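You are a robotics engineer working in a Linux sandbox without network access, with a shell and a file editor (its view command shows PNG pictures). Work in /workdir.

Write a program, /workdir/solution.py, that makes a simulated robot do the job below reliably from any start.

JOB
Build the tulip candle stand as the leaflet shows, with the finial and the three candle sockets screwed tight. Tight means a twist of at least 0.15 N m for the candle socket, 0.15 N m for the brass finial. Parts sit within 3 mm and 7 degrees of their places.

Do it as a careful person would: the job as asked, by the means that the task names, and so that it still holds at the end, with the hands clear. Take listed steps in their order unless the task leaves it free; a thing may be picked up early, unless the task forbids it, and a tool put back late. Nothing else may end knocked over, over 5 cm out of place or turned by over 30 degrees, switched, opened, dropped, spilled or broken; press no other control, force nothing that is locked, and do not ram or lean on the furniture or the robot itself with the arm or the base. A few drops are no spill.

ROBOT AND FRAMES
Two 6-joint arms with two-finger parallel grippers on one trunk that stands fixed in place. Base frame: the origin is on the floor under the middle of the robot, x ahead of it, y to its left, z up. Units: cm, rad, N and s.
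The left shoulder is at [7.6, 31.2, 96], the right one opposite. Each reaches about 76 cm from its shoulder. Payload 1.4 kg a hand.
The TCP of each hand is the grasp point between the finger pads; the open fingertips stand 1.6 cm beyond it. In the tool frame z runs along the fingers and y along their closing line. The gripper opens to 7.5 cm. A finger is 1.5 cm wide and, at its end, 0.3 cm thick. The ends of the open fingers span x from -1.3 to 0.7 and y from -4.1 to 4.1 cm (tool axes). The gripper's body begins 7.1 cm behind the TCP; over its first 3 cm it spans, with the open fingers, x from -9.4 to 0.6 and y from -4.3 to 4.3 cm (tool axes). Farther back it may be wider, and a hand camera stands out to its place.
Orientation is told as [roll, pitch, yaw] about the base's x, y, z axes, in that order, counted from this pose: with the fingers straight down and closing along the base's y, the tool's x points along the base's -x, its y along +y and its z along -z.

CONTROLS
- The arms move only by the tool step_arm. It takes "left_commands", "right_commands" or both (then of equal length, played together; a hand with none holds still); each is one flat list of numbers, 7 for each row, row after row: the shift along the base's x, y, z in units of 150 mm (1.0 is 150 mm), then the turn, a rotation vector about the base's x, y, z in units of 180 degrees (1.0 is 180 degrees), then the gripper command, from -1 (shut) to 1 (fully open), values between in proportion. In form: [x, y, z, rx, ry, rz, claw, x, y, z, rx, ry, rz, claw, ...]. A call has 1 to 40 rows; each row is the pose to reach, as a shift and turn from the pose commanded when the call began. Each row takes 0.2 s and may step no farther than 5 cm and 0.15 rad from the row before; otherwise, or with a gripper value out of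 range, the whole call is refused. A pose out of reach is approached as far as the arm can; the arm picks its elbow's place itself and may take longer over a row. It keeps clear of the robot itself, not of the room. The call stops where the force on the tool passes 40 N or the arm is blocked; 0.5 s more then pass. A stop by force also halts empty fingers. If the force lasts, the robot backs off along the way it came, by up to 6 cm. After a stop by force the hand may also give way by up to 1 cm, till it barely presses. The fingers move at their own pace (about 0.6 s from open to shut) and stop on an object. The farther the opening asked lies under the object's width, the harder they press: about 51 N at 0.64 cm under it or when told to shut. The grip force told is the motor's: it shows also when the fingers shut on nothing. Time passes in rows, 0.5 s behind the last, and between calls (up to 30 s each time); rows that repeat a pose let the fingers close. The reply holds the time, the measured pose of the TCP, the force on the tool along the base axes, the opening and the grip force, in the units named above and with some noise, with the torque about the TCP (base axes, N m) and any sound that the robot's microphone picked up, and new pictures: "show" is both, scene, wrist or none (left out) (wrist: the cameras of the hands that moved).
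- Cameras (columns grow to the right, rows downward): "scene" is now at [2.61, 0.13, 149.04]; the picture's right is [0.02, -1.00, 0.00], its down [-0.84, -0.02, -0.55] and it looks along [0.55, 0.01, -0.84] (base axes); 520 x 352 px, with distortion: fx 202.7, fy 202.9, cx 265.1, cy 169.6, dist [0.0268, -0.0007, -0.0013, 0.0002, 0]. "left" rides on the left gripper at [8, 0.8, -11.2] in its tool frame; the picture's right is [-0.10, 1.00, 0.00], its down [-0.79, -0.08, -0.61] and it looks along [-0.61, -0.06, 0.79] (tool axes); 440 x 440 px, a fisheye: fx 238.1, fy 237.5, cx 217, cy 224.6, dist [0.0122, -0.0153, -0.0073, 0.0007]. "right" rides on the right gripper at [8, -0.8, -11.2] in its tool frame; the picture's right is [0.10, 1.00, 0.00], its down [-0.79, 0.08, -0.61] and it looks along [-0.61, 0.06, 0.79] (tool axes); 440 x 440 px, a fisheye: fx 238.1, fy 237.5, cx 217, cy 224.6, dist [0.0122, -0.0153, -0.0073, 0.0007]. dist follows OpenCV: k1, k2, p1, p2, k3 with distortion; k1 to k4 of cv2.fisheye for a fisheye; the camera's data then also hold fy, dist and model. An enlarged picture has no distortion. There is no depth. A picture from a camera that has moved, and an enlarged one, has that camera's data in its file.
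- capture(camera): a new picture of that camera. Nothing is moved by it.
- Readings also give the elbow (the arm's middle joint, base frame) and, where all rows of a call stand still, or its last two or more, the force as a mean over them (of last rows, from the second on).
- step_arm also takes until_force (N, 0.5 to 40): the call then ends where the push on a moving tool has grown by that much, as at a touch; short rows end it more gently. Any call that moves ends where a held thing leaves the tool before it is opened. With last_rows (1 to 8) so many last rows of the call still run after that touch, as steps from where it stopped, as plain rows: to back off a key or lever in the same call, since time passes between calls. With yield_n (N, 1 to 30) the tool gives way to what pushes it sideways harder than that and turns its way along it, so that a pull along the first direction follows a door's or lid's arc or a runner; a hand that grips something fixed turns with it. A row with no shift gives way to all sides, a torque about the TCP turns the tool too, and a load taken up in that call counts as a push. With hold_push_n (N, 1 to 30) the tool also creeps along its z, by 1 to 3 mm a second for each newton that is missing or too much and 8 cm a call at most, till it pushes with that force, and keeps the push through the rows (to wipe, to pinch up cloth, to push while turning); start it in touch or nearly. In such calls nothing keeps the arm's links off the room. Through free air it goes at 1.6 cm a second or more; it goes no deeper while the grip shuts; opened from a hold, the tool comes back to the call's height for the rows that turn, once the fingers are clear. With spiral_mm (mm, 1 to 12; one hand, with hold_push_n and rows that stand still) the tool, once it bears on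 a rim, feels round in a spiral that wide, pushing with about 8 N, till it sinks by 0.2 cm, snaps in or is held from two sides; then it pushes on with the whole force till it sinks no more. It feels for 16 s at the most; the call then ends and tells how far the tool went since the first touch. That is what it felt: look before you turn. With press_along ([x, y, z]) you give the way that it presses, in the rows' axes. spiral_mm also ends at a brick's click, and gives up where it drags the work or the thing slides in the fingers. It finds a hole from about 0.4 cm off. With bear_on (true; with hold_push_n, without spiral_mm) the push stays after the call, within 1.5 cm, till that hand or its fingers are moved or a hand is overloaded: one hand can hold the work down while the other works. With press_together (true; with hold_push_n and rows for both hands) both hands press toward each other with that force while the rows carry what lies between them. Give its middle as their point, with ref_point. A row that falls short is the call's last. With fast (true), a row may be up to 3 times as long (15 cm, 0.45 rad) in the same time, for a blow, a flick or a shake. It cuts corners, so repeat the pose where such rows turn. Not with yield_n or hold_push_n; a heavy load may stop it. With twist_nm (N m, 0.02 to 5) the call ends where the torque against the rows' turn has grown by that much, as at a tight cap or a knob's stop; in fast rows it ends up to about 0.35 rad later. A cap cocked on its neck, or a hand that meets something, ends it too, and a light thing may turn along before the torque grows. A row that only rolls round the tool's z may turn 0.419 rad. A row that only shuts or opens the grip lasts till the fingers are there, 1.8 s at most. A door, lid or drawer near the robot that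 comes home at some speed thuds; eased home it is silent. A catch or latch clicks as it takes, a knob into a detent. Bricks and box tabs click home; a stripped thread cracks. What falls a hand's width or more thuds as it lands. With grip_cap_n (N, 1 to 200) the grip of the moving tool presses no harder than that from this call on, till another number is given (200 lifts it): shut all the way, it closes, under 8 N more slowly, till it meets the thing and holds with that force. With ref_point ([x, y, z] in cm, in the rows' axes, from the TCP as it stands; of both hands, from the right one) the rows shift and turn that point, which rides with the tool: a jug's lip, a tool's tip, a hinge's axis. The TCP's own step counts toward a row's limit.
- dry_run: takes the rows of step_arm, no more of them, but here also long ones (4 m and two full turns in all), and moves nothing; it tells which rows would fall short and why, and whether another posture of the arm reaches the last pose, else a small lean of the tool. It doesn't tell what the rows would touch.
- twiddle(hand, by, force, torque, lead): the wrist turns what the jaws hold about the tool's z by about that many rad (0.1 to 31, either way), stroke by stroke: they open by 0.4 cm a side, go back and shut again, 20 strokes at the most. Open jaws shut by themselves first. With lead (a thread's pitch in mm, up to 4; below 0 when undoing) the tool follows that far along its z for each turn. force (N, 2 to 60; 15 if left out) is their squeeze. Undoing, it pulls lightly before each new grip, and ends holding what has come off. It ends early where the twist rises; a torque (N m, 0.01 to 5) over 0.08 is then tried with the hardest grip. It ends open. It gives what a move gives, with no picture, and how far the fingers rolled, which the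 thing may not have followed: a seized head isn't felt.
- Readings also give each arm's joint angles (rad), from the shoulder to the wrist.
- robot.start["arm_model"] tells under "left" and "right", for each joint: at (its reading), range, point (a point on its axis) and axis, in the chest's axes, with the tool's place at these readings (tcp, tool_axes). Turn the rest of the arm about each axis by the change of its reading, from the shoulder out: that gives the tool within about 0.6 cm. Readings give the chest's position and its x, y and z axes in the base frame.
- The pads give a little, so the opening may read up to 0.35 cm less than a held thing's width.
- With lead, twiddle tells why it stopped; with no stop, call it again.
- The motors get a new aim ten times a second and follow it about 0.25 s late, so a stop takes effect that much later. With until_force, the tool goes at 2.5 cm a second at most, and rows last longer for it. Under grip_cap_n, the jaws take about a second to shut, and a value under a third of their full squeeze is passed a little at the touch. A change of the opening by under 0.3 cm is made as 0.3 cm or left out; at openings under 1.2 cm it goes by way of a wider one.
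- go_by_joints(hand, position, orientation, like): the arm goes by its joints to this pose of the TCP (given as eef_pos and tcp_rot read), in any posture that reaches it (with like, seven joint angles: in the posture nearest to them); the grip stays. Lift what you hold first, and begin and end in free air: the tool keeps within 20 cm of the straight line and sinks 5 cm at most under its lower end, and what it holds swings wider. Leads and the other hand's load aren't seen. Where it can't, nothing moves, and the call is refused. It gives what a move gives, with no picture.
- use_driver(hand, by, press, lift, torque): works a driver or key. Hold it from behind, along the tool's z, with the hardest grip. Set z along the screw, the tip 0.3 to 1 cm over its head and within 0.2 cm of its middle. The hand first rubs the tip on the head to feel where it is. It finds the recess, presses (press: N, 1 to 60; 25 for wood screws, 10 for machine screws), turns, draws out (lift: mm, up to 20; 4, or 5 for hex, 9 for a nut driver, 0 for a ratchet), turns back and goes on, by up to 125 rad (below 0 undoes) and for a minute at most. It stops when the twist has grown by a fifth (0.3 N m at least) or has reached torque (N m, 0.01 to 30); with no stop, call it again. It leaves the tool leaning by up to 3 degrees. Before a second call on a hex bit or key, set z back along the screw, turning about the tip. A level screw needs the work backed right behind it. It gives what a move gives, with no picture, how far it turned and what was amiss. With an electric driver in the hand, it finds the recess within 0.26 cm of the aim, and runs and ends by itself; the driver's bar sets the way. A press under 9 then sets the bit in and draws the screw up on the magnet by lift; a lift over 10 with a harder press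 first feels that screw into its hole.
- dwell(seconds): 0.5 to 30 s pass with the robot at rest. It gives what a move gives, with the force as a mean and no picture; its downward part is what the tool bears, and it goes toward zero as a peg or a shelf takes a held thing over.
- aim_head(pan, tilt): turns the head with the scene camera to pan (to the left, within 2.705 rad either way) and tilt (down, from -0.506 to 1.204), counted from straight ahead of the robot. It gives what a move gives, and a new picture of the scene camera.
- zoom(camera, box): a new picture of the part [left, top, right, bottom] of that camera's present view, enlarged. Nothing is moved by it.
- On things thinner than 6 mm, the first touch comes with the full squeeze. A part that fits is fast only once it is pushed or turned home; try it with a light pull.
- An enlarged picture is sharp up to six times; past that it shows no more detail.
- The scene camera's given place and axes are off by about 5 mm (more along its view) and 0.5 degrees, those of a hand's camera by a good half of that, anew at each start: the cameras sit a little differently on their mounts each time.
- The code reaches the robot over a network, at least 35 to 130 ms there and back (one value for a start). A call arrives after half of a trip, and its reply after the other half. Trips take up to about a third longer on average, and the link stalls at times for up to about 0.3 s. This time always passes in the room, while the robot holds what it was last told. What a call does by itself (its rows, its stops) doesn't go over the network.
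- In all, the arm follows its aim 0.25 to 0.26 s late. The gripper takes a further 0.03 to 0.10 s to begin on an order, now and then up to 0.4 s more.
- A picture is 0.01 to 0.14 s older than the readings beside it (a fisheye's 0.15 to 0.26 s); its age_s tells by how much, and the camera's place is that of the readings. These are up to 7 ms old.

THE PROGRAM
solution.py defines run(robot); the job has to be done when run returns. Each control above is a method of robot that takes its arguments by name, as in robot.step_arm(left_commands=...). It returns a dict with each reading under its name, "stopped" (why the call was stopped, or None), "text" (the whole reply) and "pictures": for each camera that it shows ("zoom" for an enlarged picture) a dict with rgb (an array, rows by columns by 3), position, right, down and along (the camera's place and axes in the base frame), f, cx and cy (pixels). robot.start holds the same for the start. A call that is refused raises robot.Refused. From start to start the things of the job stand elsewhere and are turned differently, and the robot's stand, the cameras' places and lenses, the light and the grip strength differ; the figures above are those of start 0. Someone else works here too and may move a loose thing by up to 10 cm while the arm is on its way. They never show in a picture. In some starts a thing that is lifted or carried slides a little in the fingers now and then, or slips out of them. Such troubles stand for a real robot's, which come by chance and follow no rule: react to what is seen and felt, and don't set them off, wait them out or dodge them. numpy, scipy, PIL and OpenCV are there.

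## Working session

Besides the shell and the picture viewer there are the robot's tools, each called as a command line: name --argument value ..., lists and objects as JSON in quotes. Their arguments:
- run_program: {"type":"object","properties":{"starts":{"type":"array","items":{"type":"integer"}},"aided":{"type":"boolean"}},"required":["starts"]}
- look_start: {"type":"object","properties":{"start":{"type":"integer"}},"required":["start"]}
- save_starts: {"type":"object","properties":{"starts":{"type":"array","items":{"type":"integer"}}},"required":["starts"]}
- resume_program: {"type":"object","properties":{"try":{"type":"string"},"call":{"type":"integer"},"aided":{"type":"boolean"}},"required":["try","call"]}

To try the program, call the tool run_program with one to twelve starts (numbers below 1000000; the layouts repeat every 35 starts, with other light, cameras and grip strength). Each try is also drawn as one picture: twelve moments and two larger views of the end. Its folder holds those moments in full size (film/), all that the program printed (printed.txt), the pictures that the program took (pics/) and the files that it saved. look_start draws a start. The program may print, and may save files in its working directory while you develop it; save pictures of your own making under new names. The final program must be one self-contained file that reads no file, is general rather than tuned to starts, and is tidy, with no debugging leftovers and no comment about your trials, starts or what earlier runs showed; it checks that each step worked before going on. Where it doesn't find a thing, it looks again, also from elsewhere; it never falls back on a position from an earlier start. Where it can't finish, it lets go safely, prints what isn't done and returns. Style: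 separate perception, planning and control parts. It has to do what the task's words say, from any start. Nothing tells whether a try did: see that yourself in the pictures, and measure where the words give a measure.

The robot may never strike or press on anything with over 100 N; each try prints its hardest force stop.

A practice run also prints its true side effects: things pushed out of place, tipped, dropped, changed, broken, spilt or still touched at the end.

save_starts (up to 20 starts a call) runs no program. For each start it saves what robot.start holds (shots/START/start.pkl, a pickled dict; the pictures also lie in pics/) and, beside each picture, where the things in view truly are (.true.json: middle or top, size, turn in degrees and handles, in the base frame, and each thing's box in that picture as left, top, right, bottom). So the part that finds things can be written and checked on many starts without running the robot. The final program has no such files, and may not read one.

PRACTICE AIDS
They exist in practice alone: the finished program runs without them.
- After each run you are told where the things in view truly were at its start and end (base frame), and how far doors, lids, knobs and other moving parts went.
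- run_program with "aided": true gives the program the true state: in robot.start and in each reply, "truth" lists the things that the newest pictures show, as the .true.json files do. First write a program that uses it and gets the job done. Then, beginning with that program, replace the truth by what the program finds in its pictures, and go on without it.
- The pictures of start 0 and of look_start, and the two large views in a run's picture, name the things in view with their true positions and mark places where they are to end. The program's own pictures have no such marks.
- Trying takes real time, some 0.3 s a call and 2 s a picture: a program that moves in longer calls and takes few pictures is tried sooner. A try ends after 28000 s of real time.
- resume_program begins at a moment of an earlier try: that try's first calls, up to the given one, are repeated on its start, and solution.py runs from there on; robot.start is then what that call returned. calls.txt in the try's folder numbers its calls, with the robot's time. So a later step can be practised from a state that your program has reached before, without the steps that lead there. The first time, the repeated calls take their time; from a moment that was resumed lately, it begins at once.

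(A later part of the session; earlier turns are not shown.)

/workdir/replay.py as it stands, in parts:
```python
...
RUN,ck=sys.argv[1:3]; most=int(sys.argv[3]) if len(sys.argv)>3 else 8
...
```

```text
truly, at the start (base frame, cm): candle stand foot middle [53.7, 1.0, 81.9], turned -78.0 degrees; wax pan middle [36.7, -29.6, 75.1], turned -92.0 degrees; short candle middle [38.3, 26.4, 77.7], turned -86.0 degrees; red tulip glass middle [36.4, -38.9, 79.1], turned -92.0 degrees; brass branch middle [54.9, 36.6, 77.0], turned -86.0 degrees; brass branch middle [46.3, 36.0, 77.0], turned -86.0 degrees; wax pan middle [45.3, -29.9, 75.1], turned -92.0 degrees; short candle middle [46.9, 27.0, 77.7], turned -86.0 degrees; red tulip glass middle [53.6, -39.4, 79.1], turned -92.0 degrees; red tulip glass middle [45.0, -39.2, 79.1], turned -92.0 degrees; wax pan middle [53.9, -30.1, 75.1], turned -92.0 degrees; short candle middle [55.5, 27.5, 77.7], turned -86.0 degrees; brass branch middle [37.8, 35.5, 77.0], turned -86.0 degrees; locking disc middle [50.3, 20.7, 75.1], turned -86.0 degrees; candle socket middle [36.9, -21.9, 75.9], turned -92.0 degrees; candle socket middle [45.5, -22.2, 75.9], turned -92.0 degrees
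truly, at the end (base frame, cm): candle stand foot middle [39.4, -3.7, 81.9], turned -114.0 degrees; wax pan middle [38.4, 4.7, 88.6], turned -41.0 degrees; short candle middle [46.8, -7.5, 92.7], turned -115.0 degrees; red tulip glass middle [38.5, 4.7, 92.8], turned -23.0 degrees; brass branch middle [38.7, 1.5, 86.9], turned 95.0 degrees; brass branch middle [34.9, -6.6, 86.9], turned -148.0 degrees; wax pan middle [46.7, -7.5, 88.6], turned -66.0 degrees; short candle middle [32.3, -8.3, 92.7], turned -137.0 degrees; red tulip glass middle [32.3, -8.2, 92.8], turned -41.0 degrees; red tulip glass middle [46.8, -7.5, 92.8], turned -52.0 degrees; wax pan middle [32.2, -8.2, 88.6], turned -57.0 degrees; short candle middle [38.5, 4.6, 92.7], turned -123.0 degrees; brass branch middle [44.0, -6.0, 86.9], turned -28.0 degrees; locking disc middle [39.3, -3.7, 88.1], turned -179.0 degrees; candle socket middle [38.5, 4.6, 89.6], turned -22.0 degrees; candle socket middle [46.8, -7.5, 89.6], turned -47.0 degrees
3 0.2]
    align [-0.   0.  80.4 -0.7  0.2  0. ]
    align [-0.5 -0.6 62.3 -0.9  0.2  0. ]
  #192 lower: right 0.55/71,0.28/41 d0.0; glass 0.69/168,0.69/143 d0.1; foot 0.69/78,0.00/0 d0.6; branch 0.70/71,0.49/57 d0.7; pan 0.59/264,0.51/265 d0.8
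    inspect miss [-0.1 -1.7 33.1 -0.7  0.2  0. ] sd [0.1 0.2 0.1]
    align [ 0.4 -0.6 33.  -0.4  0.4  0. ]
    align [-0.5 -1.  16.3 -0.6  0.7  0. ]
  #193 lower: right 0.51/73,0.28/58 d0.0; glass 0.65/142,0.63/108 d0.6; foot 0.77/8,0.00/0 d1.1; branch 0.62/59,0.57/76 d0.9; pan 0.62/246,0.48/241 d0.8
    inspect miss [ 0.  -0.4 -0.3 -0.7  1.1  0. ] sd [0.1 0.2 0.1]
  #194 check_seated: right 0.74/39,0.42/18 d0.0; foot 0.65/255,0.73/185 d1.0; branch 0.56/9,0.00/0 d0.8; branch 0.71/66,0.59/139 d0.8; disc 0.64/94,0.49/61 d0.7
    inspect miss [ 0.7  0.8 -0.5  0.2 -0.   0. ] sd [0.1 0.2 0.1]
== checkpoint glass3 at call 999
STEP glass3 clock 2304 [32.5 -8.9 88.4]
    choose_fetch right at [ 52.8 -40.5  74.6] tilt 30 az -10
  #195 pick>approach: right 0.75/97 d0.0; glass 0.73/444 d1.6
  #196 pick>approach: right 0.76/167 d0.0; glass 0.70/441 d0.4
    clasp w 5.51 sq 15
  #197 pick: right 0.75/132 d0.0; glass 0.75/437 d1.3
  #198 line_up: right 0.55/57,0.00/0 d0.0; glass 0.71/150,0.57/229 d0.5; foot 0.59/292,0.00/0 d5.3; branch 0.45/18,0.00/0 d5.5; pan 0.56/301,0.57/224 d7.2
    inspect miss [ 3.3  3.4 92.8  0.5 -0.2  0. ] sd [0.3 0.3 0.2]
  #199 line_up>poise: right 0.52/56,0.00/3 d0.0; glass 0.67/150,0.69/238 d0.4; foot 0.62/272,0.00/0 d1.3; branch 0.44/17,0.00/0 d1.2; pan 0.53/299,0.58/221 d0.9
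    inspect miss [-0.9 -2.2 84.8  0.   0.5  0. ] sd [0.2 0.3 0.1]
    align [ 0.3  0.  80.5  0.3  0.2  0. ]
    align [-0.6  0.2 64.7 -0.1  0.3  0. ]
  #200 lower: right 0.52/86,0.21/40 d0.0; glass 0.71/171,0.69/157 d0.1; foot 0.62/208,0.00/0 d1.6; branch 0.00/0,0.51/61 d1.4; pan 0.54/275,0.56/267 d1.2
    inspect miss [-1.9  0.2 34.4 -0.3  0.4  0. ] sd [0.1 0.2 0.1]
    align [-0.1  0.  33.1 -0.6  0.5  0. ]
    align [-0.4  0.  20.  -0.5  0.2  0. ]
  #201 lower: right 0.51/80,0.34/56 d0.0; glass 0.62/142,0.67/120 d0.2; foot 0.56/168,0.00/0 d0.8; branch 0.00/0,0.65/85 d0.7; pan 0.60/248,0.51/243 d0.7
    inspect miss [-0.8 -0.2 -0.7 -0.5  0.1  0. ] sd [0.1 0.1 0.1]
  #202 check_seated: right 0.71/40,0.27/15 d0.0; foot 0.62/245,0.53/290 d0.9; branch 0.00/0,0.65/134 d0.9; disc 0.62/32,0.62/78 d0.9; finial 0.00/0,0.66/62 d0.9
    inspect miss [-1.  -0.3 -0.6 -0.5  0.4  0. ] sd [0.2 0.2 0.1]
The candle stand is built.
clock 2411.4

start 15: the program ran to its end; ended at 2327 s after 1011 calls; force stops 0; side effects: none; picture: runs/017_start15/film.png
truly, at the start (base frame, cm): candle stand foot middle [53.3, 3.2, 81.9], turned -61.0 degrees; wax pan middle [37.3, -21.1, 75.1], turned -89.0 degrees; short candle middle [37.5, 31.9, 77.7], turned -87.0 degrees; red tulip glass middle [37.4, -30.4, 79.1], turned -89.0 degrees; brass branch middle [54.2, 41.8, 77.0], turned -87.0 degrees; brass branch middle [45.6, 41.3, 77.0], turned -87.0 degrees; wax pan middle [45.9, -21.0, 75.1], turned -89.0 degrees; short candle middle [46.0, 32.3, 77.7], turned -87.0 degrees; red tulip glass middle [54.6, -30.2, 79.1], turned -89.0 degrees; red tulip glass middle [46.0, -30.3, 79.1], turned -89.0 degrees; wax pan middle [54.5, -20.9, 75.1], turned -89.0 degrees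; short candle middle [54.6, 32.7, 77.7], turned -87.0 degrees; brass branch middle [37.0, 40.9, 77.0], turned -87.0 degrees; locking disc middle [49.4, 25.9, 75.1], turned -87.0 degrees; candle socket middle [37.2, -13.4, 75.9], turned -89.0 degrees; candle socket middle [45.8, -13.3, 75.9], turned -89.0 degrees
truly, at the end (base frame, cm): candle stand foot middle [40.8, 0.9, 81.9], turned -117.0 degrees; wax pan middle [40.7, 9.3, 88.6], turned -50.0 degrees; red tulip glass middle [40.7, 9.4, 92.8], turned -48.0 degrees; brass branch middle [40.7, 6.2, 86.9], turned 90.0 degrees; brass branch middle [36.2, -1.7, 86.9], turned -151.0 degrees; wax pan middle [48.2, -3.1, 88.6], turned -113.0 degrees; short candle middle [33.5, -3.2, 92.7], turned -137.0 degrees; red tulip glass middle [33.5, -3.2, 92.8], turned -51.0 degrees; red tulip glass middle [48.2, -3.1, 92.8], turned -58.0 degrees; wax pan middle [33.5, -3.3, 88.6], turned -68.0 degrees; short candle middle [40.7, 9.3, 92.7], turned -116.0 degrees; brass branch middle [45.4, -1.6, 86.9], turned -29.0 degrees; locking disc middle [40.8, 0.9, 88.1], turned -128.0 degrees; candle socket middle [40.6, 9.3, 89.6], turned -48.0 degrees; candle socket middle [48.1, -3.1, 89.6], turned -49.0 degrees; candle socket middle [33.5, -3.2, 89.6], turned -41.0 degrees
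[ 1.   0.9 -0.5  0.5  0.1  0. ] sd [0.2 0.2 0.1]
== checkpoint glass3 at call 949
STEP glass3 clock 2191 [33.4 -3.9 88.3]
    choose_fetch right at [ 53.8 -31.2  74.5] tilt 30 az 0
  #192 pick>approach: right 0.79/98 d0.0; glass 0.67/446 d3.4
  #193 pick>approach: right 0.81/162 d0.0; glass 0.66/439 d0.9
    clasp w 5.55 sq 15
  #194 pick: right 0.72/127 d0.0; glass 0.67/436 d0.8
  #195 line_up: right 0.52/50,0.00/0 d0.0; glass 0.61/153,0.70/239 d0.7; foot 0.53/295,0.00/0 d5.0; branch 0.54/20,0.00/0 d4.9; finial 0.41/52,0.81/56 d4.7
    inspect miss [ 2.4  1.6 93.1  0.9 -0.2  0. ] sd [0.2 0.3 0.2]
  #196 line_up>poise: right 0.49/46,0.30/14 d0.0; glass 0.61/151,0.70/177 d0.3; foot 0.55/261,0.00/0 d0.6; branch 0.44/19,0.00/0 d0.6; pan 0.50/301,0.53/223 d0.5
    inspect miss [-0.4 -0.4 84.5 -0.1  0.3  0. ] sd [0.2 0.3 0.1]
    align [-0.4 -0.4 84.5 -0.1  0.3  0. ]
    align [ 0.  -0.6 65.3 -0.3  0.6  0. ]
  #197 lower: right 0.56/81,0.55/40 d0.0; glass 0.64/169,0.64/155 d0.0; foot 0.57/214,0.00/0 d0.9; branch 0.00/0,0.56/48 d0.8; pan 0.50/273,0.48/269 d0.7
    inspect miss [-2.2 -1.6 34.9 -0.5  0.6  0. ] sd [0.1 0.2 0.1]
    align [-1.  -0.5 33.4 -0.   0.6  0. ]
  #198 lower: right 0.45/73,0.56/50 d0.0; glass 0.58/172,0.62/160 d2.0; foot 0.54/171,0.00/0 d0.8; branch 0.00/0,0.44/44 d0.7; pan 0.46/248,0.48/250 d0.7
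    inspect miss [ 1.7  0.9  9.3  1.  -3.8  0. ] sd [0.1 0.2 0.1]
  #199 lower>poise: right 0.52/43,0.27/10 d0.0; glass 0.63/149,0.75/245 d0.2; foot 0.55/258,0.00/0 d1.2; branch 0.45/17,0.00/0 d1.1; pan 0.50/297,0.53/222 d1.0
    inspect miss [-1.4 -1.  85.1 -0.2  0.2  0. ] sd [0.2 0.3 0.1]
    align [ 0.8 -0.  81.7  0.6 -0.1  0. ]
    align [-0.1 -1.6 64.7  0.   0.1  0. ]
  #200 lower: right 0.57/84,0.49/44 d0.0; glass 0.64/170,0.67/156 d0.1; foot 0.56/206,0.00/0 d0.5; branch 0.00/0,0.55/51 d0.5; pan 0.50/270,0.50/270 d0.5
    inspect miss [-1.3 -1.7 31.9 -0.1  0.   0. ] sd [0.1 0.2 0.1]
    align [-0.7 -0.2 30.9  0.2  0.1  0. ]
    align [-0.8  0.2 17.6  0.3 -0.1  0. ]
  #201 lower: right 0.51/79,0.53/56 d0.0; glass 0.58/142,0.63/119 d0.5; foot 0.54/166,0.00/0 d1.6; branch 0.00/0,0.61/64 d1.4; pan 0.56/249,0.49/246 d1.2
    inspect miss [-1.1  0.2 -0.5  0.1  0.1  0. ] sd [0.1 0.1 0.1]
  #202 check_seated: right 0.67/29,0.25/18 d0.0; foot 0.57/251,0.67/253 d0.9; branch 0.00/0,0.63/132 d0.9; disc 0.60/34,0.57/76 d1.0; finial 0.00/0,0.74/62 d1.0
    inspect miss [-0.8 -0.  -0.8 -1.   0.4  0. ] sd [0.1 0.2 0.1]
The candle stand is built.
clock 2327.1
```

```bash
cd /workdir
for s in 3 4 6 9 12 13 14 15; do echo "--- $s"; grep "^STEP\|Trouble\|stopped" runs/017_start$s/printed.txt | grep -v "twist\|torque" | grep -B1 "Trouble\|stopped" | grep -v "^--" | cut -c1-130; done; grep -h "stopped" runs/017_start4/printed.txt | head -2
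```

```text
--- 3
STEP finial1 clock 424 [39.7 -1.3 88.8]
Trouble: the finial does not sit right
STEP socket2 clock 1304 [38.5  7.1 88.5]
Trouble: the candle socket is not where it was
--- 4
--- 6
STEP place_foot clock 54 
   [call 31 stopped: stopped in row 13 (right hand): the arm was blocked; the commanded pose is now the measured one]
Trouble: stopped in row 13 (right hand): the arm was blocked; the commanded pose is now the measured one
--- 9
STEP branch2 clock 163 [37.8 -5.  84.2]
Trouble: the branch does not go on its place
STEP finial1 clock 537 [39.1 -3.5 88.5]
Trouble: the finial is not where it was
--- 12
--- 13
STEP branch2 clock 170 [40.8  5.3 84.4]
Trouble: the branch does not go on its place
--- 14
STEP branch3 clock 269 [39.2 -2.6 84.5]
Trouble: the branch does not go on its place
STEP finial1 clock 601 [39.2 -4.5 88.6]
Trouble: the finial does not sit right
--- 15
STEP branch3 clock 237 [40.4  2.2 84.4]
Trouble: the branch does not go on its place
STEP pan2 clock 983 [47.9 -3.7 87.9]
Trouble: the wax pan is not where it was
   [call 227 stopped: stopped in row 4 (left hand): the torque grew by the amount asked; the commanded pose is now the measured one]
   [call 318 stopped: stopped in row 3 (left hand): the torque grew by the amount asked; the commanded pose is now the measured one]
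```

```bash
cd /workdir; cat > lg.sh <<'EOF'
#!/bin/bash
# lg.sh RUN STEP [lines] [width]: log of one step, shortened
f=runs/$1/log.txt; [ -f $f ] || f=runs/$1/printed.txt
awk -v s="$2" '/^STEP/{on=($2==s)} on' $f | grep -v "^== check" | sed -E 's/(left|right) [0-9.]+\/[0-9]+(,[0-9.]+\/[0-9]+)? d[0-9.]+; //; s/ sd \[.*//; s/^ +//; s/line_up>//; s/pick>//' | cut -c1-${4:-95} | head -${3:-40}
EOF
chmod +x lg.sh; ./lg.sh 017_start9 branch2 24 62; ./lg.sh 017_start13 branch2 22 62; ./lg.sh 017_start14 branch3 22 62; ./lg.sh 017_start15 branch3 22 62
```

```text
STEP branch2 clock 163 [37.8 -5.  84.2]
choose_fetch left at [47.4 41.6 74.4] tilt 30 az 0
#24 approach: branch 0.62/260 d4.9; branch 0.71/261 d4.9; cand
#25 approach: branch 0.48/211 d0.7; branch 0.67/263 d0.6; cand
clasp w 1.69 sq 200
#26 pick: branch 0.58/288 d0.5; branch 0.62/165 d0.7
#27 pick retry: branch 0.58/288 d0.5; branch 0.62/165 d0.7
#28 line_up: branch 0.54/281,0.43/276 d0.5; foot 0.62/508,0.57
inspect miss [-1.9 -3.6 55.1 -0.6  0.9 -0. ]
#29 line_up retry: branch 0.54/281,0.43/276 d0.5; foot 0.62/50
#30 poise: branch 0.57/176,0.42/205 d1.2; foot 0.66/436,0.57/4
inspect miss [ 0.3 -1.9 22.8 -1.1 -0.1  0.7]
#31 poise retry: branch 0.57/176,0.42/205 d1.2; foot 0.66/436,
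align [-0.2  0.2 23.  -0.9  0.2  0.2]
align [-0.4 -0.1 19.  -0.7  0.   0.6]
#32 lower: branch 0.62/160,0.41/196 d1.9; foot 0.66/429,0.58/4
inspect miss [-1.  -0.3 18.2 -1.9  0.5  1.1]
#33 lower retry: branch 0.62/160,0.41/196 d1.9; foot 0.66/429,
#34 lower>poise: branch 0.51/176,0.42/210 d0.9; foot 0.66/429,
inspect miss [-1.8  0.4 23.9  0.6  0.4 -0.4]
#35 lower>poise retry: branch 0.51/176,0.42/210 d0.9; foot 0.6
align [ 0.4  0.2 23.8  0.8 -0.2 -0.2]
align [ 0.9  0.6 18.3  0.7 -0.2 -0.1]
#36 lower: branch 0.60/138,0.42/168 d0.7; foot 0.66/433,0.55/4
STEP branch2 clock 170 [40.8  5.3 84.4]
choose_fetch left at [49.7 53.9 74.6] tilt 30 az 10
#24 approach: branch 0.60/247 d2.1; branch 0.71/260 d1.1; cand
#25 approach: branch 0.55/172 d1.1; branch 0.67/261 d0.5; cand
clasp w 1.69 sq 200
#26 pick: branch 0.58/287 d0.7; branch 0.58/182 d1.2
#27 pick retry: branch 0.58/287 d0.7; branch 0.58/182 d1.2
#28 line_up: branch 0.54/278,0.45/276 d0.9; foot 0.64/504,0.53
inspect miss [ 1.5 -0.3 60.8  1.   0.1 -0.4]
#29 line_up retry: branch 0.54/278,0.45/276 d0.9; foot 0.64/50
#30 poise: branch 0.52/178,0.48/204 d0.7; foot 0.65/410,0.53/4
inspect miss [-1.3 -0.1 22.3  0.6  0.3 -0.6]
#31 poise retry: branch 0.52/178,0.48/204 d0.7; foot 0.65/410,
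align [ 0.1  0.1 21.9  0.5  0.  -0.6]
align [ 0.4  1.6 18.2  1.  -0.1 -0.5]
#32 lower: branch 0.57/157,0.49/181 d1.2; foot 0.64/426,0.52/3
inspect miss [-0.1  1.5 17.8  1.4  0.5 -0.8]
#33 lower retry: branch 0.57/157,0.49/181 d1.2; foot 0.64/426,
#34 lower>poise: branch 0.51/178,0.48/204 d0.5; foot 0.64/408,
inspect miss [-0.8  0.8 24.4  0.3  0.2 -0.3]
#35 lower>poise retry: branch 0.51/178,0.48/204 d0.5; foot 0.6
align [-0.1 -0.3 22.6 -0.2 -0.  -0.4]
STEP branch3 clock 269 [39.2 -2.6 84.5]
choose_fetch left at [55.2 39.3 74.6] tilt 30 az 70
#39 approach: branch 0.56/223 d8.8; candle 0.68/114 d10.0
#40 approach: branch 0.61/202 d1.0; candle 0.77/76 d0.9
clasp w 1.70 sq 200
#41 pick: branch 0.57/146 d2.6; candle 0.75/25 d1.1
#42 pick retry: branch 0.62/141 d3.3; candle 0.73/25 d1.0
#43 line_up: branch 0.55/152,0.59/241 d0.8; foot 0.61/463,0.65
inspect miss [ 2.   0.2 53.2 -0.5 -2.4  0.1]
#44 line_up retry: branch 0.55/152,0.59/241 d0.8; foot 0.61/46
#45 poise: branch 0.54/148,0.59/180 d0.4; foot 0.66/284,0.64/3
inspect miss [-0.2 -1.6 24.4  0.2 -0.4  0. ]
#46 poise retry: branch 0.54/148,0.59/180 d0.4; foot 0.66/284,
align [-0.   0.4 21.9  0.3  0.1 -0.2]
align [ 0.6  1.6 18.1  0.6  0.1 -0.3]
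#47 lower: branch 0.55/137,0.58/146 d4.6; foot 0.61/308,0.60/3
inspect miss [-0.5 -2.8 10.1  2.   2.8  3.1]
#48 lower retry: branch 0.57/108,0.64/147 d4.2; foot 0.60/319,
#49 lower>poise: branch 0.58/134,0.61/166 d1.0; foot 0.66/295,
inspect miss [ 0.1 -2.1 24.4  0.2 -0.1  0.8]
#50 lower>poise retry: branch 0.58/134,0.61/166 d1.0; foot 0.6
align [-0.4  0.1 23.2 -0.1  0.4  0. ]
STEP branch3 clock 237 [40.4  2.2 84.4]
choose_fetch left at [54.5 44.5 74.5] tilt 30 az 80
#35 approach: branch 0.59/208 d8.0; candle 0.67/104 d9.2
#36 approach: branch 0.56/238 d1.4; candle 0.71/99 d1.5
clasp w 1.71 sq 200
#37 pick: branch 0.61/143 d1.5; candle 0.53/42 d0.4
#38 pick retry: branch 0.61/143 d1.5; candle 0.53/42 d0.4
#39 line_up: branch 0.59/152,0.53/250 d1.0; foot 0.58/475,0.58
inspect miss [ 5.9 -0.5 55.3 -0.8 -2.1  0.9]
#40 line_up retry: branch 0.59/152,0.53/250 d1.0; foot 0.58/47
#41 poise: branch 0.55/152,0.52/166 d0.2; foot 0.58/287,0.58/4
inspect miss [ 0.1  3.  26.1  0.1 -0.2  0.1]
#42 poise retry: branch 0.55/152,0.52/166 d0.2; foot 0.58/287,
align [ 0.1  0.8 23.3 -0.3  0.2 -0. ]
align [ 0.2 -1.2 16.9 -0.7  0.3  0.2]
#43 lower: branch 0.54/140,0.47/147 d4.7; foot 0.64/250,0.58/4
inspect miss [ 0.5  0.1 11.  -0.   3.9  0.4]
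#44 lower retry: branch 0.54/141,0.56/151 d5.7; foot 0.64/251,
#45 lower>poise: branch 0.48/140,0.50/166 d0.6; foot 0.61/273,
inspect miss [ 0.2  2.8 25.   0.3  0.2  0.2]
#46 lower>poise retry: branch 0.48/140,0.50/166 d0.6; foot 0.6
align [-0.1 -0.4 23.1  0.1 -0.2 -0. ]
```

```bash
cd /workdir; ls; wc -l src/*.py dev.py
```

```text
__pycache__
a1.py
a2.py
a3.py
a4.py
a5.py
a6.py
a7.py
a8.py
base0.py
c1.py
c2.py
calib.pkl
cams.pkl
cams2.pkl
cams3.pkl
dev.py
e1.py
e2.py
e3.py
e4.py
e5.py
ed.py
failed.patch
fr.py
kin.py
lg.sh
lib.py
lint.py
m1.py
m2.py
m3.py
mk.sh
models.py
mont.py
off.py
old
par.json
pics
replay.py
runs
shapefit.py
shots
solution.py
src
start0
t1.py
t2.py
t3.py
t4.py
t5.py
t6.py
t7.py
t8.py
t9.py
v
view.py
x1.py
x2.py
x3.py
x4.py
x5.py
xjob.py
   150 src/10_geom.py
   149 src/20_shape.py
   133 src/25_parts.py
   108 src/30_estimate.py
   358 src/35_fit.py
    97 src/37_find.py
   214 src/40_eyes.py
   356 src/50_plan.py
   302 src/60_arm.py
   283 src/70_skills.py
   150 src/80_job.py
   114 dev.py
  2414 total
Pick: correct laterally at hover first, then go straight down, check force; fit neighbours too (013_start2 hit the cup by a diagonal move). off.py = offline harness (boot(), load()).
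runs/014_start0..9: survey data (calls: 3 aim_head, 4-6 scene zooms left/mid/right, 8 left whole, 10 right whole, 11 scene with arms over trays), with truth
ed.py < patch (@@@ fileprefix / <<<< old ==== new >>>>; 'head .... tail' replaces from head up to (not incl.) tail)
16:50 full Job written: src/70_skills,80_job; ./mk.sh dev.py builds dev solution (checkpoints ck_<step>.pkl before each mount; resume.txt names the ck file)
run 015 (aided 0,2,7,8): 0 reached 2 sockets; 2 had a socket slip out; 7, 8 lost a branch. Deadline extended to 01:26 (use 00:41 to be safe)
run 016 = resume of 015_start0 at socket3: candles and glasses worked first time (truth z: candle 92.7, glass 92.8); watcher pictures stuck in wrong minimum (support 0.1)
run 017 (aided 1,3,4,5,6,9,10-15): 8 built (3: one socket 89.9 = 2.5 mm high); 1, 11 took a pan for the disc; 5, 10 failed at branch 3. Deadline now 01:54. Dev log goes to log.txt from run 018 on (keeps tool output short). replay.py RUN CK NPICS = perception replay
```

```bash
cd /workdir; cat src/80_job.py
```

```text
# =====================================================================================
# The job
# =====================================================================================

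class Job:
    """Goes through the leaflet, and starts a step over where it did not work."""

    ATTEMPTS = 6

    def __init__(self, robot):
        estimate, link = Estimate(), Link(robot)
        self.arms = [Arm(link, side, estimate) for side in ('left', 'right')]
        self.eyes = Eyes(link, estimate, self.arms)
        self.plan = Planner(self.eyes, self.arms)
        self.hands = Hands(self.eyes, self.plan)
        self.seats = {}

    def insist(self, step, *arguments):
        """Does a step; after trouble it takes the hands away, looks at everything again and starts the step over."""
        for attempt in range(self.ATTEMPTS):
            try:
                if attempt:
                    self.recover(keep_hold=attempt % 2 == 1)
                return step(*arguments)
            except Trouble as trouble:
                print('Trouble:', trouble)
        raise Trouble('no attempt worked')

    def free_hands(self, keep_hold=False):
        """Takes both hands clear of the work."""
        for arm in self.arms:
            part = arm.held
            if part and arm.width < 0.25:
                arm.held = None
                self.eyes.lose(part)
            if not arm.held and arm.opening == 0:
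                arm.grip(arm.width + 1.6)
            arm.bear(arm.bearing_force)
            self.hands.withdraw(arm, float(np.clip(self.plan.summit() + 3 - arm.at[2, 3], 0, 7)) + 1)
        for arm in sorted(self.arms, key=lambda arm: (bool(arm.held), -np.linalg.norm((arm.at - self.eyes.foot.at)[:2, 3]))):
            if arm.held and not (keep_hold and arm.grips(arm.held.kind)):
                self.hands.put_down(arm)
            self.hands.rest(arm)

    def recover(self, keep_hold):
        if self.eyes.layout:
            self.free_hands(keep_hold)
            for arm in self.arms:
                arm.loosen(0.3)
            self.eyes.survey()

    def need(self, kind):
        """The parts of a kind that stand ready; if none is known, it looks for them with every camera."""
        eyes = self.eyes
        ready = lambda: [part for part in eyes.parts if part.kind is kind and not part.seat]
        places = [*eyes.layout.trays, np.mean(eyes.layout.trays, axis=0)]
        for arm, place in zip(self.arms * 2, places + places[-1:]):
            if not ready():
                self.hands.go(arm, self.plan.viewpoint(arm, np.r_[place, 0]), FULL_OPENING)
                eyes.search_all([eyes.whole(arm)])
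                self.hands.rest(arm)
        if not ready():
            raise Trouble('no %s is to be seen' % kind)
        return ready()

    def look_round(self):
        for arm in self.arms:
            arm.park_at(self.plan.rest_pose(arm))
        for pan, tilt in ((0.0, 1.0), (0.0, 0.85), (0.25, 1.1), (-0.25, 1.1)):
            if self.eyes.map_table(pan, tilt):
                self.eyes.survey()
                return self.need(FOOT)
        raise Trouble('the trays are not to be seen')

    def calibrate(self, arm, tray):
        self.need(FOOT)
        self.hands.calibrate(arm, tray)
        self.hands.rest(arm)

    def place_foot(self):
        """Brings the foot to where both arms will reach all its branches."""
        self.need(FOOT)
        for _ in range(2):
            tow = self.plan.choose_tow(self.eyes.foot, self.eyes.layout.room)
            if tow:
                self.hands.rest(self.plan.other(tow[0]))
                self.hands.tow(*tow)

    def mount(self, seat):
        """Puts a part on a seat, screws it tight if it is of that kind, and checks it."""
        hands, plan, kind = self.hands, self.plan, seat.kind
        self.need(FOOT)
        arm = next((arm for arm in self.arms if arm.held), None)
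        if seat.part and kind.screws:
            arm = max(self.arms, key=lambda arm: plan.choose_stroke(arm, seat)[0])
            _, tilt, first, angle = plan.choose_stroke(arm, seat)
            hands.watchers = [arm]
            hands.approach(arm, seat.part, lambda: grasp(kind, seat.part.at, first - angle / 2, max(tilt, 20 * DEG)), kind.lift)
        else:
            if arm is None:
                parts = [seat.part] if seat.part else self.need(kind)
                arm, part, tilt, azimuth = plan.choose_fetch(seat, parts)
                hands.pick(arm, part, tilt, azimuth)
            azimuth = plan.choose_azimuth(arm, seat)
            hands.line_up(arm, seat, azimuth)
            hands.lower(arm, seat, azimuth)
            if kind.screws and not hands.start_thread(arm, seat):
                raise Trouble('the thread of the %s has not taken' % kind)
            hands.let_go(arm, seat)
        if kind.screws:
            hands.screw(arm, seat)
        hands.withdraw(arm, kind.lift)
        hands.check_seated(seat)
        seat.done = True

    def build(self):
        if not self.seats:
            self.insist(self.look_round)
            for arm, tray in zip(self.arms, self.eyes.layout.trays):
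                self.insist(self.calibrate, arm, tray)
            self.insist(self.place_foot)
        for kind, carrier, places, entry in LEAFLET:
            if kind not in self.seats:
                self.seats[kind] = [Seat(kind, part, place, entry)
                                    for part in self.eyes.stand if part.kind is carrier for place in places]
            while seats := [seat for seat in self.seats[kind] if not seat.done]:
                self.insist(self.mount, self.plan.choose_seat(seats))

    def finish(self):
        """Takes the hands clear, and tells what is left undone."""
        for _ in range(3):
            try:
                self.free_hands()
                break
            except Trouble as trouble:
                print('Trouble:', trouble)
        undone = [(kind.count - sum(seat.done for seat in self.seats.get(kind, [])), kind) for kind, *_ in LEAFLET]
        undone = ['%d x %s' % entry for entry in undone if entry[0]]
        print('Not done: ' + ', '.join(undone) if undone else 'The candle stand is built.')


def run(robot):
    job = Job(robot)
    try:
        job.build()
    except Trouble as trouble:
        print('Giving up:', trouble)
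    job.finish()
```

```bash
cd /workdir; cat src/70_skills.py
```

```text
# =====================================================================================
# Control: handling the parts
# =====================================================================================

TIGHT = 0.22


class Hands:
    """What the arms do with the parts, each move checked by the cameras or by feel."""

    def __init__(self, eyes, plan):
        self.eyes, self.plan = eyes, plan
        self.watchers = []

    def go(self, arm, goal, opening=None):
        arm.opening = opening or arm.opening
        arm.follow(self.plan.route(arm, goal))

    def rest(self, arm):
        goal = self.plan.rest_pose(arm)
        if np.linalg.norm(arm.at[:3, 3] - goal[:3, 3]) > 5:
            self.go(arm, goal)

    def withdraw(self, arm, height):
        arm.follow(self.plan.way_up(arm, height))

    def calibrate(self, arm, tray):
        """Learns how an arm's readings and camera are off, by looking at a tray and at the foot."""
        eyes, foot = self.eyes, self.eyes.foot
        self.go(arm, self.plan.viewpoint(arm, np.r_[tray, 0]), FULL_OPENING)
        eyes.fit([eyes.whole(arm)], [arm, *(part for part in eyes.loose if np.linalg.norm(part.middle[:2] - tray) < 20)])
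        for turn, opening in ((30 * DEG, FULL_OPENING), (-30 * DEG, 3.0)):
            self.go(arm, self.plan.viewpoint(arm, foot.at[:3, 3], turn * arm.sign, 35 * DEG, 7), opening)
            if opening == FULL_OPENING:
                foot.loosen(spread(2, 0, 0, 2))
                self.confirm(eyes.fit([eyes.whole(arm)], [arm, foot]), foot)
            self.confirm(eyes.look([arm], (foot.at[:3, 3] + 12 * Z + arm.at[:3, 3]) / 2, 7), foot)

    @staticmethod
    def confirm(fit, part, least=CLEAR):
        if fit.support([part]) < least:
            fit.undo()
            raise Trouble('the %s is not where it was' % part.kind)

    def approach(self, arm, part, goal, lift):
        """Brings the open fingers straight down round a part; goal tells the tool's pose from where the part is seen."""
        kind = part.kind
        centre = lambda: apply(part.at, (3, 0, 11) if kind is FOOT else (kind.middle + kind.grip_point) / 2)
        radius = 1.25 * min(kind.size, 5)
        self.go(arm, shifted(goal(), lift * Z), kind.opening)
        part.loosen(spread(0.15, 0, 0, 0.1 if kind.round else 1))
        for _ in range(3):
            self.confirm(self.eyes.look([arm], centre() + Z, max(7, radius)), part)
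            off = np.linalg.norm(goal()[:2, 3] - arm.at[:2, 3])
            if off > 0.3:
                arm.move(shifted(goal(), lift * Z), 0.5)
            if off < 0.8:
                break
        arm.move(goal(), 0.5)
        if arm.at[2, 3] > goal()[2, 3] + 0.7:
            raise Trouble('the fingers met something on their way to the %s' % kind)
        self.confirm(self.eyes.look([arm], centre(), max(4.5, radius)), part, 0.25)
        arm.settle(goal(), 0 * Z, np.array([1, 1, 0.7, 4, 4, 4]), 0.13)

    def clasp(self, arm, kind, squeeze):
        arm.grip(0, squeeze)
        if not arm.grips(kind):
            arm.grip(0)
        if not arm.grips(kind):
            raise Trouble('the fingers missed the %s' % kind)

    def pick(self, arm, part, tilt, azimuth):
        kind = part.kind
        yaw = lambda: 0.0 if kind.round else azimuth_of(part.at[:3, 0])
        azimuth -= yaw()
        self.rest(self.plan.other(arm))
        self.approach(arm, part, lambda: grasp(kind, part.at, azimuth + yaw(), tilt), kind.lift)
        self.clasp(arm, kind, kind.squeeze)
        if part.shape is not kind.shape:
            self.eyes.holders.append(part.at[:3, 3])
        if part.seat:
            part.seat.fill(None)
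        part.attach(arm, np.r_[0.05, 0.3, 0.05, np.array([2, 1, 2]) * DEG])
        arm.held, part.shape = part, kind.shape
        part.centre_in_hand()
        arm.move(shifted(arm.at, 3 * Z), 0.4)
        self.check_load(arm, self.eyes.look([arm], part.middle, max(4, 1.3 * kind.size)))

    def check_load(self, arm, fit):
        """Makes sure that the held part is seen as it lies in the fingers."""
        part = arm.held
        if not arm.grips(part.kind):
            raise Trouble('the %s has slipped' % part.kind)
        if fit.support([part]) < 0.5 or not part.kind.round:
            fit.retry(part, fit.promising(part, part.big_slips()))
            self.confirm(fit, part, 0.25)

    def inspect(self, part, seat, radius):
        """Looks at a part and at its seat together."""
        kind = part.kind
        mouth, under = apply(seat.at, (0, 0, min(seat.entry, 2.5))), apply(part.at, (min(1, kind.grip_at), 0, min(kind.height / 2, 2)))
        return self.eyes.look(self.watchers, (mouth + under) / 2, max(radius, np.linalg.norm(mouth - under) / 2 + 2.5))

    def align(self, arm, seat, azimuth, height=None, tolerance=0.06, tries=6):
        part = arm.held
        height = seat.miss(part)[2] if height is None else height
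        weights = np.array([1, 1, 0.25, 3.5, 3.5, 0.3 if part.kind.round else 3.5])
        arm.settle(holding_at(part, seat, height, azimuth), part.local[:3, 3], weights, tolerance, tries)

    def line_up(self, arm, seat, azimuth):
        """Brings the held part to just above its seat, with the other hand's camera watching from the side."""
        part, watcher = arm.held, self.plan.other(arm)
        self.rest(watcher)
        self.go(arm, holding_at(part, seat, self.plan.hover(seat), azimuth))
        view = self.plan.watching(watcher, apply(seat.at, (0, 0, min(seat.entry, 4))), arm.camera.at[:3, 3])
        self.watchers = [arm] if view is None else [arm, watcher]
        if view is not None:
            self.go(watcher, view, FULL_OPENING)
        self.eyes.foot.loosen(spread(0.15, 0, 0, 0.7))
        if seat.parent is not self.eyes.foot:
            seat.parent.loosen(spread(0.01, 0.3))
        part.allow_slip(0.15, 3 * DEG)
        fit = self.inspect(part, seat, 7)
        self.confirm(fit, self.eyes.foot, 0.28)
        self.check_load(arm, fit)
        if np.hypot(*seat.miss(part)[:2]) > 0.4:
            arm.move(holding_at(part, seat, seat.miss(part)[2], azimuth), 0.4)
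        arm.move(holding_at(part, seat, seat.entry + 1.1, azimuth), 0.5)
        self.poise(arm, seat, azimuth)

    def poise(self, arm, seat, azimuth):
        """Sets the held part exactly over its seat."""
        part = arm.held
        arm.move(holding_at(part, seat, seat.entry + 0.45, azimuth), 0.3)
        part.allow_slip(0.05, DEG)
        self.check_load(arm, self.inspect(part, seat, 4.5))
        self.align(arm, seat, azimuth, seat.entry + 0.3, 0.12 if part.kind is GLASS else 0.06)

    def lower(self, arm, seat, azimuth):
        """Lets the held part down on its seat, or on the first turn of its thread, and presses lightly."""
        part = arm.held
        end = seat.entry - 0.3 if part.kind.screws else 0.0
        stops = (seat.entry - 1.5, 3.3, 2.0) if part.kind is GLASS else (seat.entry - 0.4, seat.entry - 1.1)
        for attempt in range(4):
            for height in [stop for stop in stops if stop > end + 0.4] + [end]:
                arm.move(shifted(arm.at, (height - seat.miss(part)[2]) * Z), 0.25, arm.bearing_force)
                if seat.miss(part)[2] > height + 0.45:
                    break
                if part.kind is GLASS and height == 3.3:
                    self.check_load(arm, self.inspect(part, seat, 5.5))
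                if height > end:
                    self.align(arm, seat, azimuth, None, 0.09, 2)
            arm.bear(-2.0 * Z)
            part.allow_slip(0.05, 4 * DEG)
            self.eyes.foot.loosen(spread(0.03, 0, 0, 0.3))
            self.check_load(arm, self.inspect(part, seat, 4.5))
            if seat.miss(part)[2] < end + (0.2 if part.kind.screws else 0.3) and np.hypot(*seat.miss(part)[:2]) < 0.3:
                return
            arm.move(shifted(arm.at, (seat.entry + 0.9 - seat.miss(part)[2]) * Z), 0.3)
            self.poise(arm, seat, azimuth)
        raise Trouble('the %s does not go on its place' % part.kind)

    def let_go(self, arm, seat):
        part = arm.held
        arm.bear(0 * Z)
        part.attach(seat.parent, spread(0.05, 1))
        arm.held = None
        seat.fill(part)
        arm.grip(part.kind.opening)

    def check_seated(self, seat):
        """Makes sure that a part that was let go sits where it belongs."""
        part = seat.part
        last = part.local
        home = seat.local @ upright((0, 0, 0), azimuth_of((inv(seat.local) @ last)[:3, 0]) * part.kind.round)
        part.put(seat.parent, home, spread(0.12, 2, 0.12, 0.1 if part.kind.round else 2))
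        self.eyes.foot.loosen(spread(0.05, 0, 0, 0.5))
        fit = self.inspect(part, seat, max(5, 1.4 * part.kind.size))
        if fit.support([part]) < 0.45:
            fit.retry(part, [difference(last, home)])
        if fit.support([part]) < 0.25:
            self.eyes.lose(part)
            raise Trouble('the %s is not to be seen on its place' % part.kind)
        if not seat.holds(part):
            raise Trouble('the %s does not sit right' % part.kind)

    def turn(self, arm, seat, angle):
        """Turns the gripped part clockwise by an angle; tells whether it stayed free, became tight or slid in the grip."""
        axis, start, parts = seat.at[:3, 3], arm.at, math.ceil(angle / (95 * DEG))
        for index in range(parts):
            shares = (index + eased(math.ceil(angle / parts / 0.1) + 1)) / parts
            try:
                arm.follow(arm.track([turned_about(start, axis, -share * angle) for share in shares]), -1.5 * Z, twist_nm=TIGHT)
            except Stop as stop:
                if arm.grips(seat.kind) and 'force' in str(stop):
                    raise
                return 'tight' if arm.grips(seat.kind) else 'slid'
            if arm.torque[2] > 0.8 * TIGHT:
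                return 'slid'
        return 'free'

    def start_thread(self, arm, seat):
        """Turns the held part until its thread has taken; tells whether it now resists a light pull."""
        self.rest(self.plan.other(arm))
        self.watchers = [arm]
        self.turn(arm, seat, self.plan.first_stroke(arm, seat))
        before = arm.at
        arm.bear(2.5 * Z)
        return arm.at[2, 3] - before[2, 3] < 0.4

    def swing(self, arm, seat, azimuth, tilt):
        """Takes the open fingers round a screwed part to another azimuth and tilt."""
        at = pose((*seat.at[:2, 3], seat.part.at[2, 3]))
        now, leaning = attitude(arm.at)
        bearing = self.plan.bearing(arm, at[:3, 3])
        now, azimuth = (bearing + wrap(angle - bearing) for angle in (now, azimuth))
        count = math.ceil(max(abs(azimuth - now), abs(tilt - leaning)) / 0.1) + 3
        arm.follow(arm.track([grasp(seat.kind, at, now + t * (azimuth - now), leaning + t * (tilt - leaning))
                              for t in eased(count)]))

    def screw(self, arm, seat):
        """Screws a part in, stroke by stroke, until two strokes running end on a twist. The squeeze limits that twist."""
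        part, kind = seat.part, seat.kind
        _, tilt, first, angle = self.plan.choose_stroke(arm, seat)
        if tilt is None:
            raise Trouble('there is no room to turn the %s' % kind)
        squeeze, ends = kind.squeeze, ['free']
        for count in range(round(24 * math.pi / angle)):
            if ends[-2:] == ['tight', 'tight']:
                return self.swing(arm, seat, first - angle / 2, max(tilt, 20 * DEG))
            self.swing(arm, seat, first, tilt)
            if count % 3 == 0 or ends[-1] != 'free':
                part.loosen(spread(0.02, 0.3, 0.15, 0))
                self.eyes.foot.loosen(spread(0.08, 0, 0, 0.7))
                self.confirm(self.inspect(part, seat, 5), part, 0.25)
            if ends[-1] == 'slid' or ends[-1] == 'free' and seat.miss(part)[2] < 0.05:
                squeeze += 5
            arm.settle(grasp(kind, pose((*seat.at[:2, 3], part.at[2, 3])), first, tilt), 0 * Z,
                       np.array([1, 1, 0.5, 3, 3, 0.3]), 0.2, 3)
            self.clasp(arm, kind, squeeze)
            ends.append(self.turn(arm, seat, angle))
            arm.bear(0 * Z)
            arm.grip(kind.opening)
        raise Trouble('the %s does not get tight' % kind)

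    def put_down(self, arm):
        """Sets the held part on a free place and lets it go."""
        part, tool = arm.held, self.plan.choose_spot(arm)
        self.go(arm, shifted(tool, 2.5 * Z))
        arm.move(tool, 0.3, arm.bearing_force)
        arm.bear(-2.0 * Z)
        arm.bear(0 * Z)
        part.attach(self.eyes.table, spread(0.3, 2))
        arm.held = None
        arm.grip(part.kind.opening)
        self.withdraw(arm, part.kind.lift)

    def tow(self, arm, tilt, poses):
        """Draws the foot through some poses by the end of a bracket, lifting it just enough to ease it along."""
        foot = self.eyes.foot
        turn = round(wrap(azimuth_of(poses[0][:3, 0]) - azimuth_of(foot.at[:3, 0])) / THIRD) * THIRD
        foot.nominal = foot.nominal @ upright((0, 0, 0), turn)
        self.approach(arm, foot, lambda: grasp(FOOT, foot.at, azimuth_of(foot.at[:3, 0]) + math.pi, tilt), 3.5)
        self.clasp(arm, FOOT, FOOT.squeeze)
        hold = inv(foot.at) @ arm.at
        try:
            arm.bear(8 * Z)
            for leg in range(3):
                tools = [at @ hold for at in poses[6 * leg:6 * leg + 7]]
                path = [between(a, b, t) for a, b in zip(tools[:-1], tools[1:])
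                        for t in np.linspace(0, 1, 1 + math.ceil(np.linalg.norm((a - b)[:3, 3]) / 0.45))[1:]]
                if path:
                    arm.follow(arm.track(path), 8 * Z + 5 * poses[6][:3, 0] * (leg == 1))
        finally:
            at = arm.at @ inv(hold)
            arm.slacken(upright((*at[:2, 3], foot.at[2, 3]), azimuth_of(at[:3, 0])) @ hold)
            at = arm.at @ inv(hold)
            foot.put(self.eyes.table, upright((*at[:2, 3], 0), azimuth_of(at[:3, 0])), spread(0.5, 0.02, 0.01, 3))
            arm.grip(3.5)
        self.withdraw(arm, 4.5)
        self.confirm(self.eyes.look([arm], foot.at[:3, 3] + 10 * Z, 8), foot)
```

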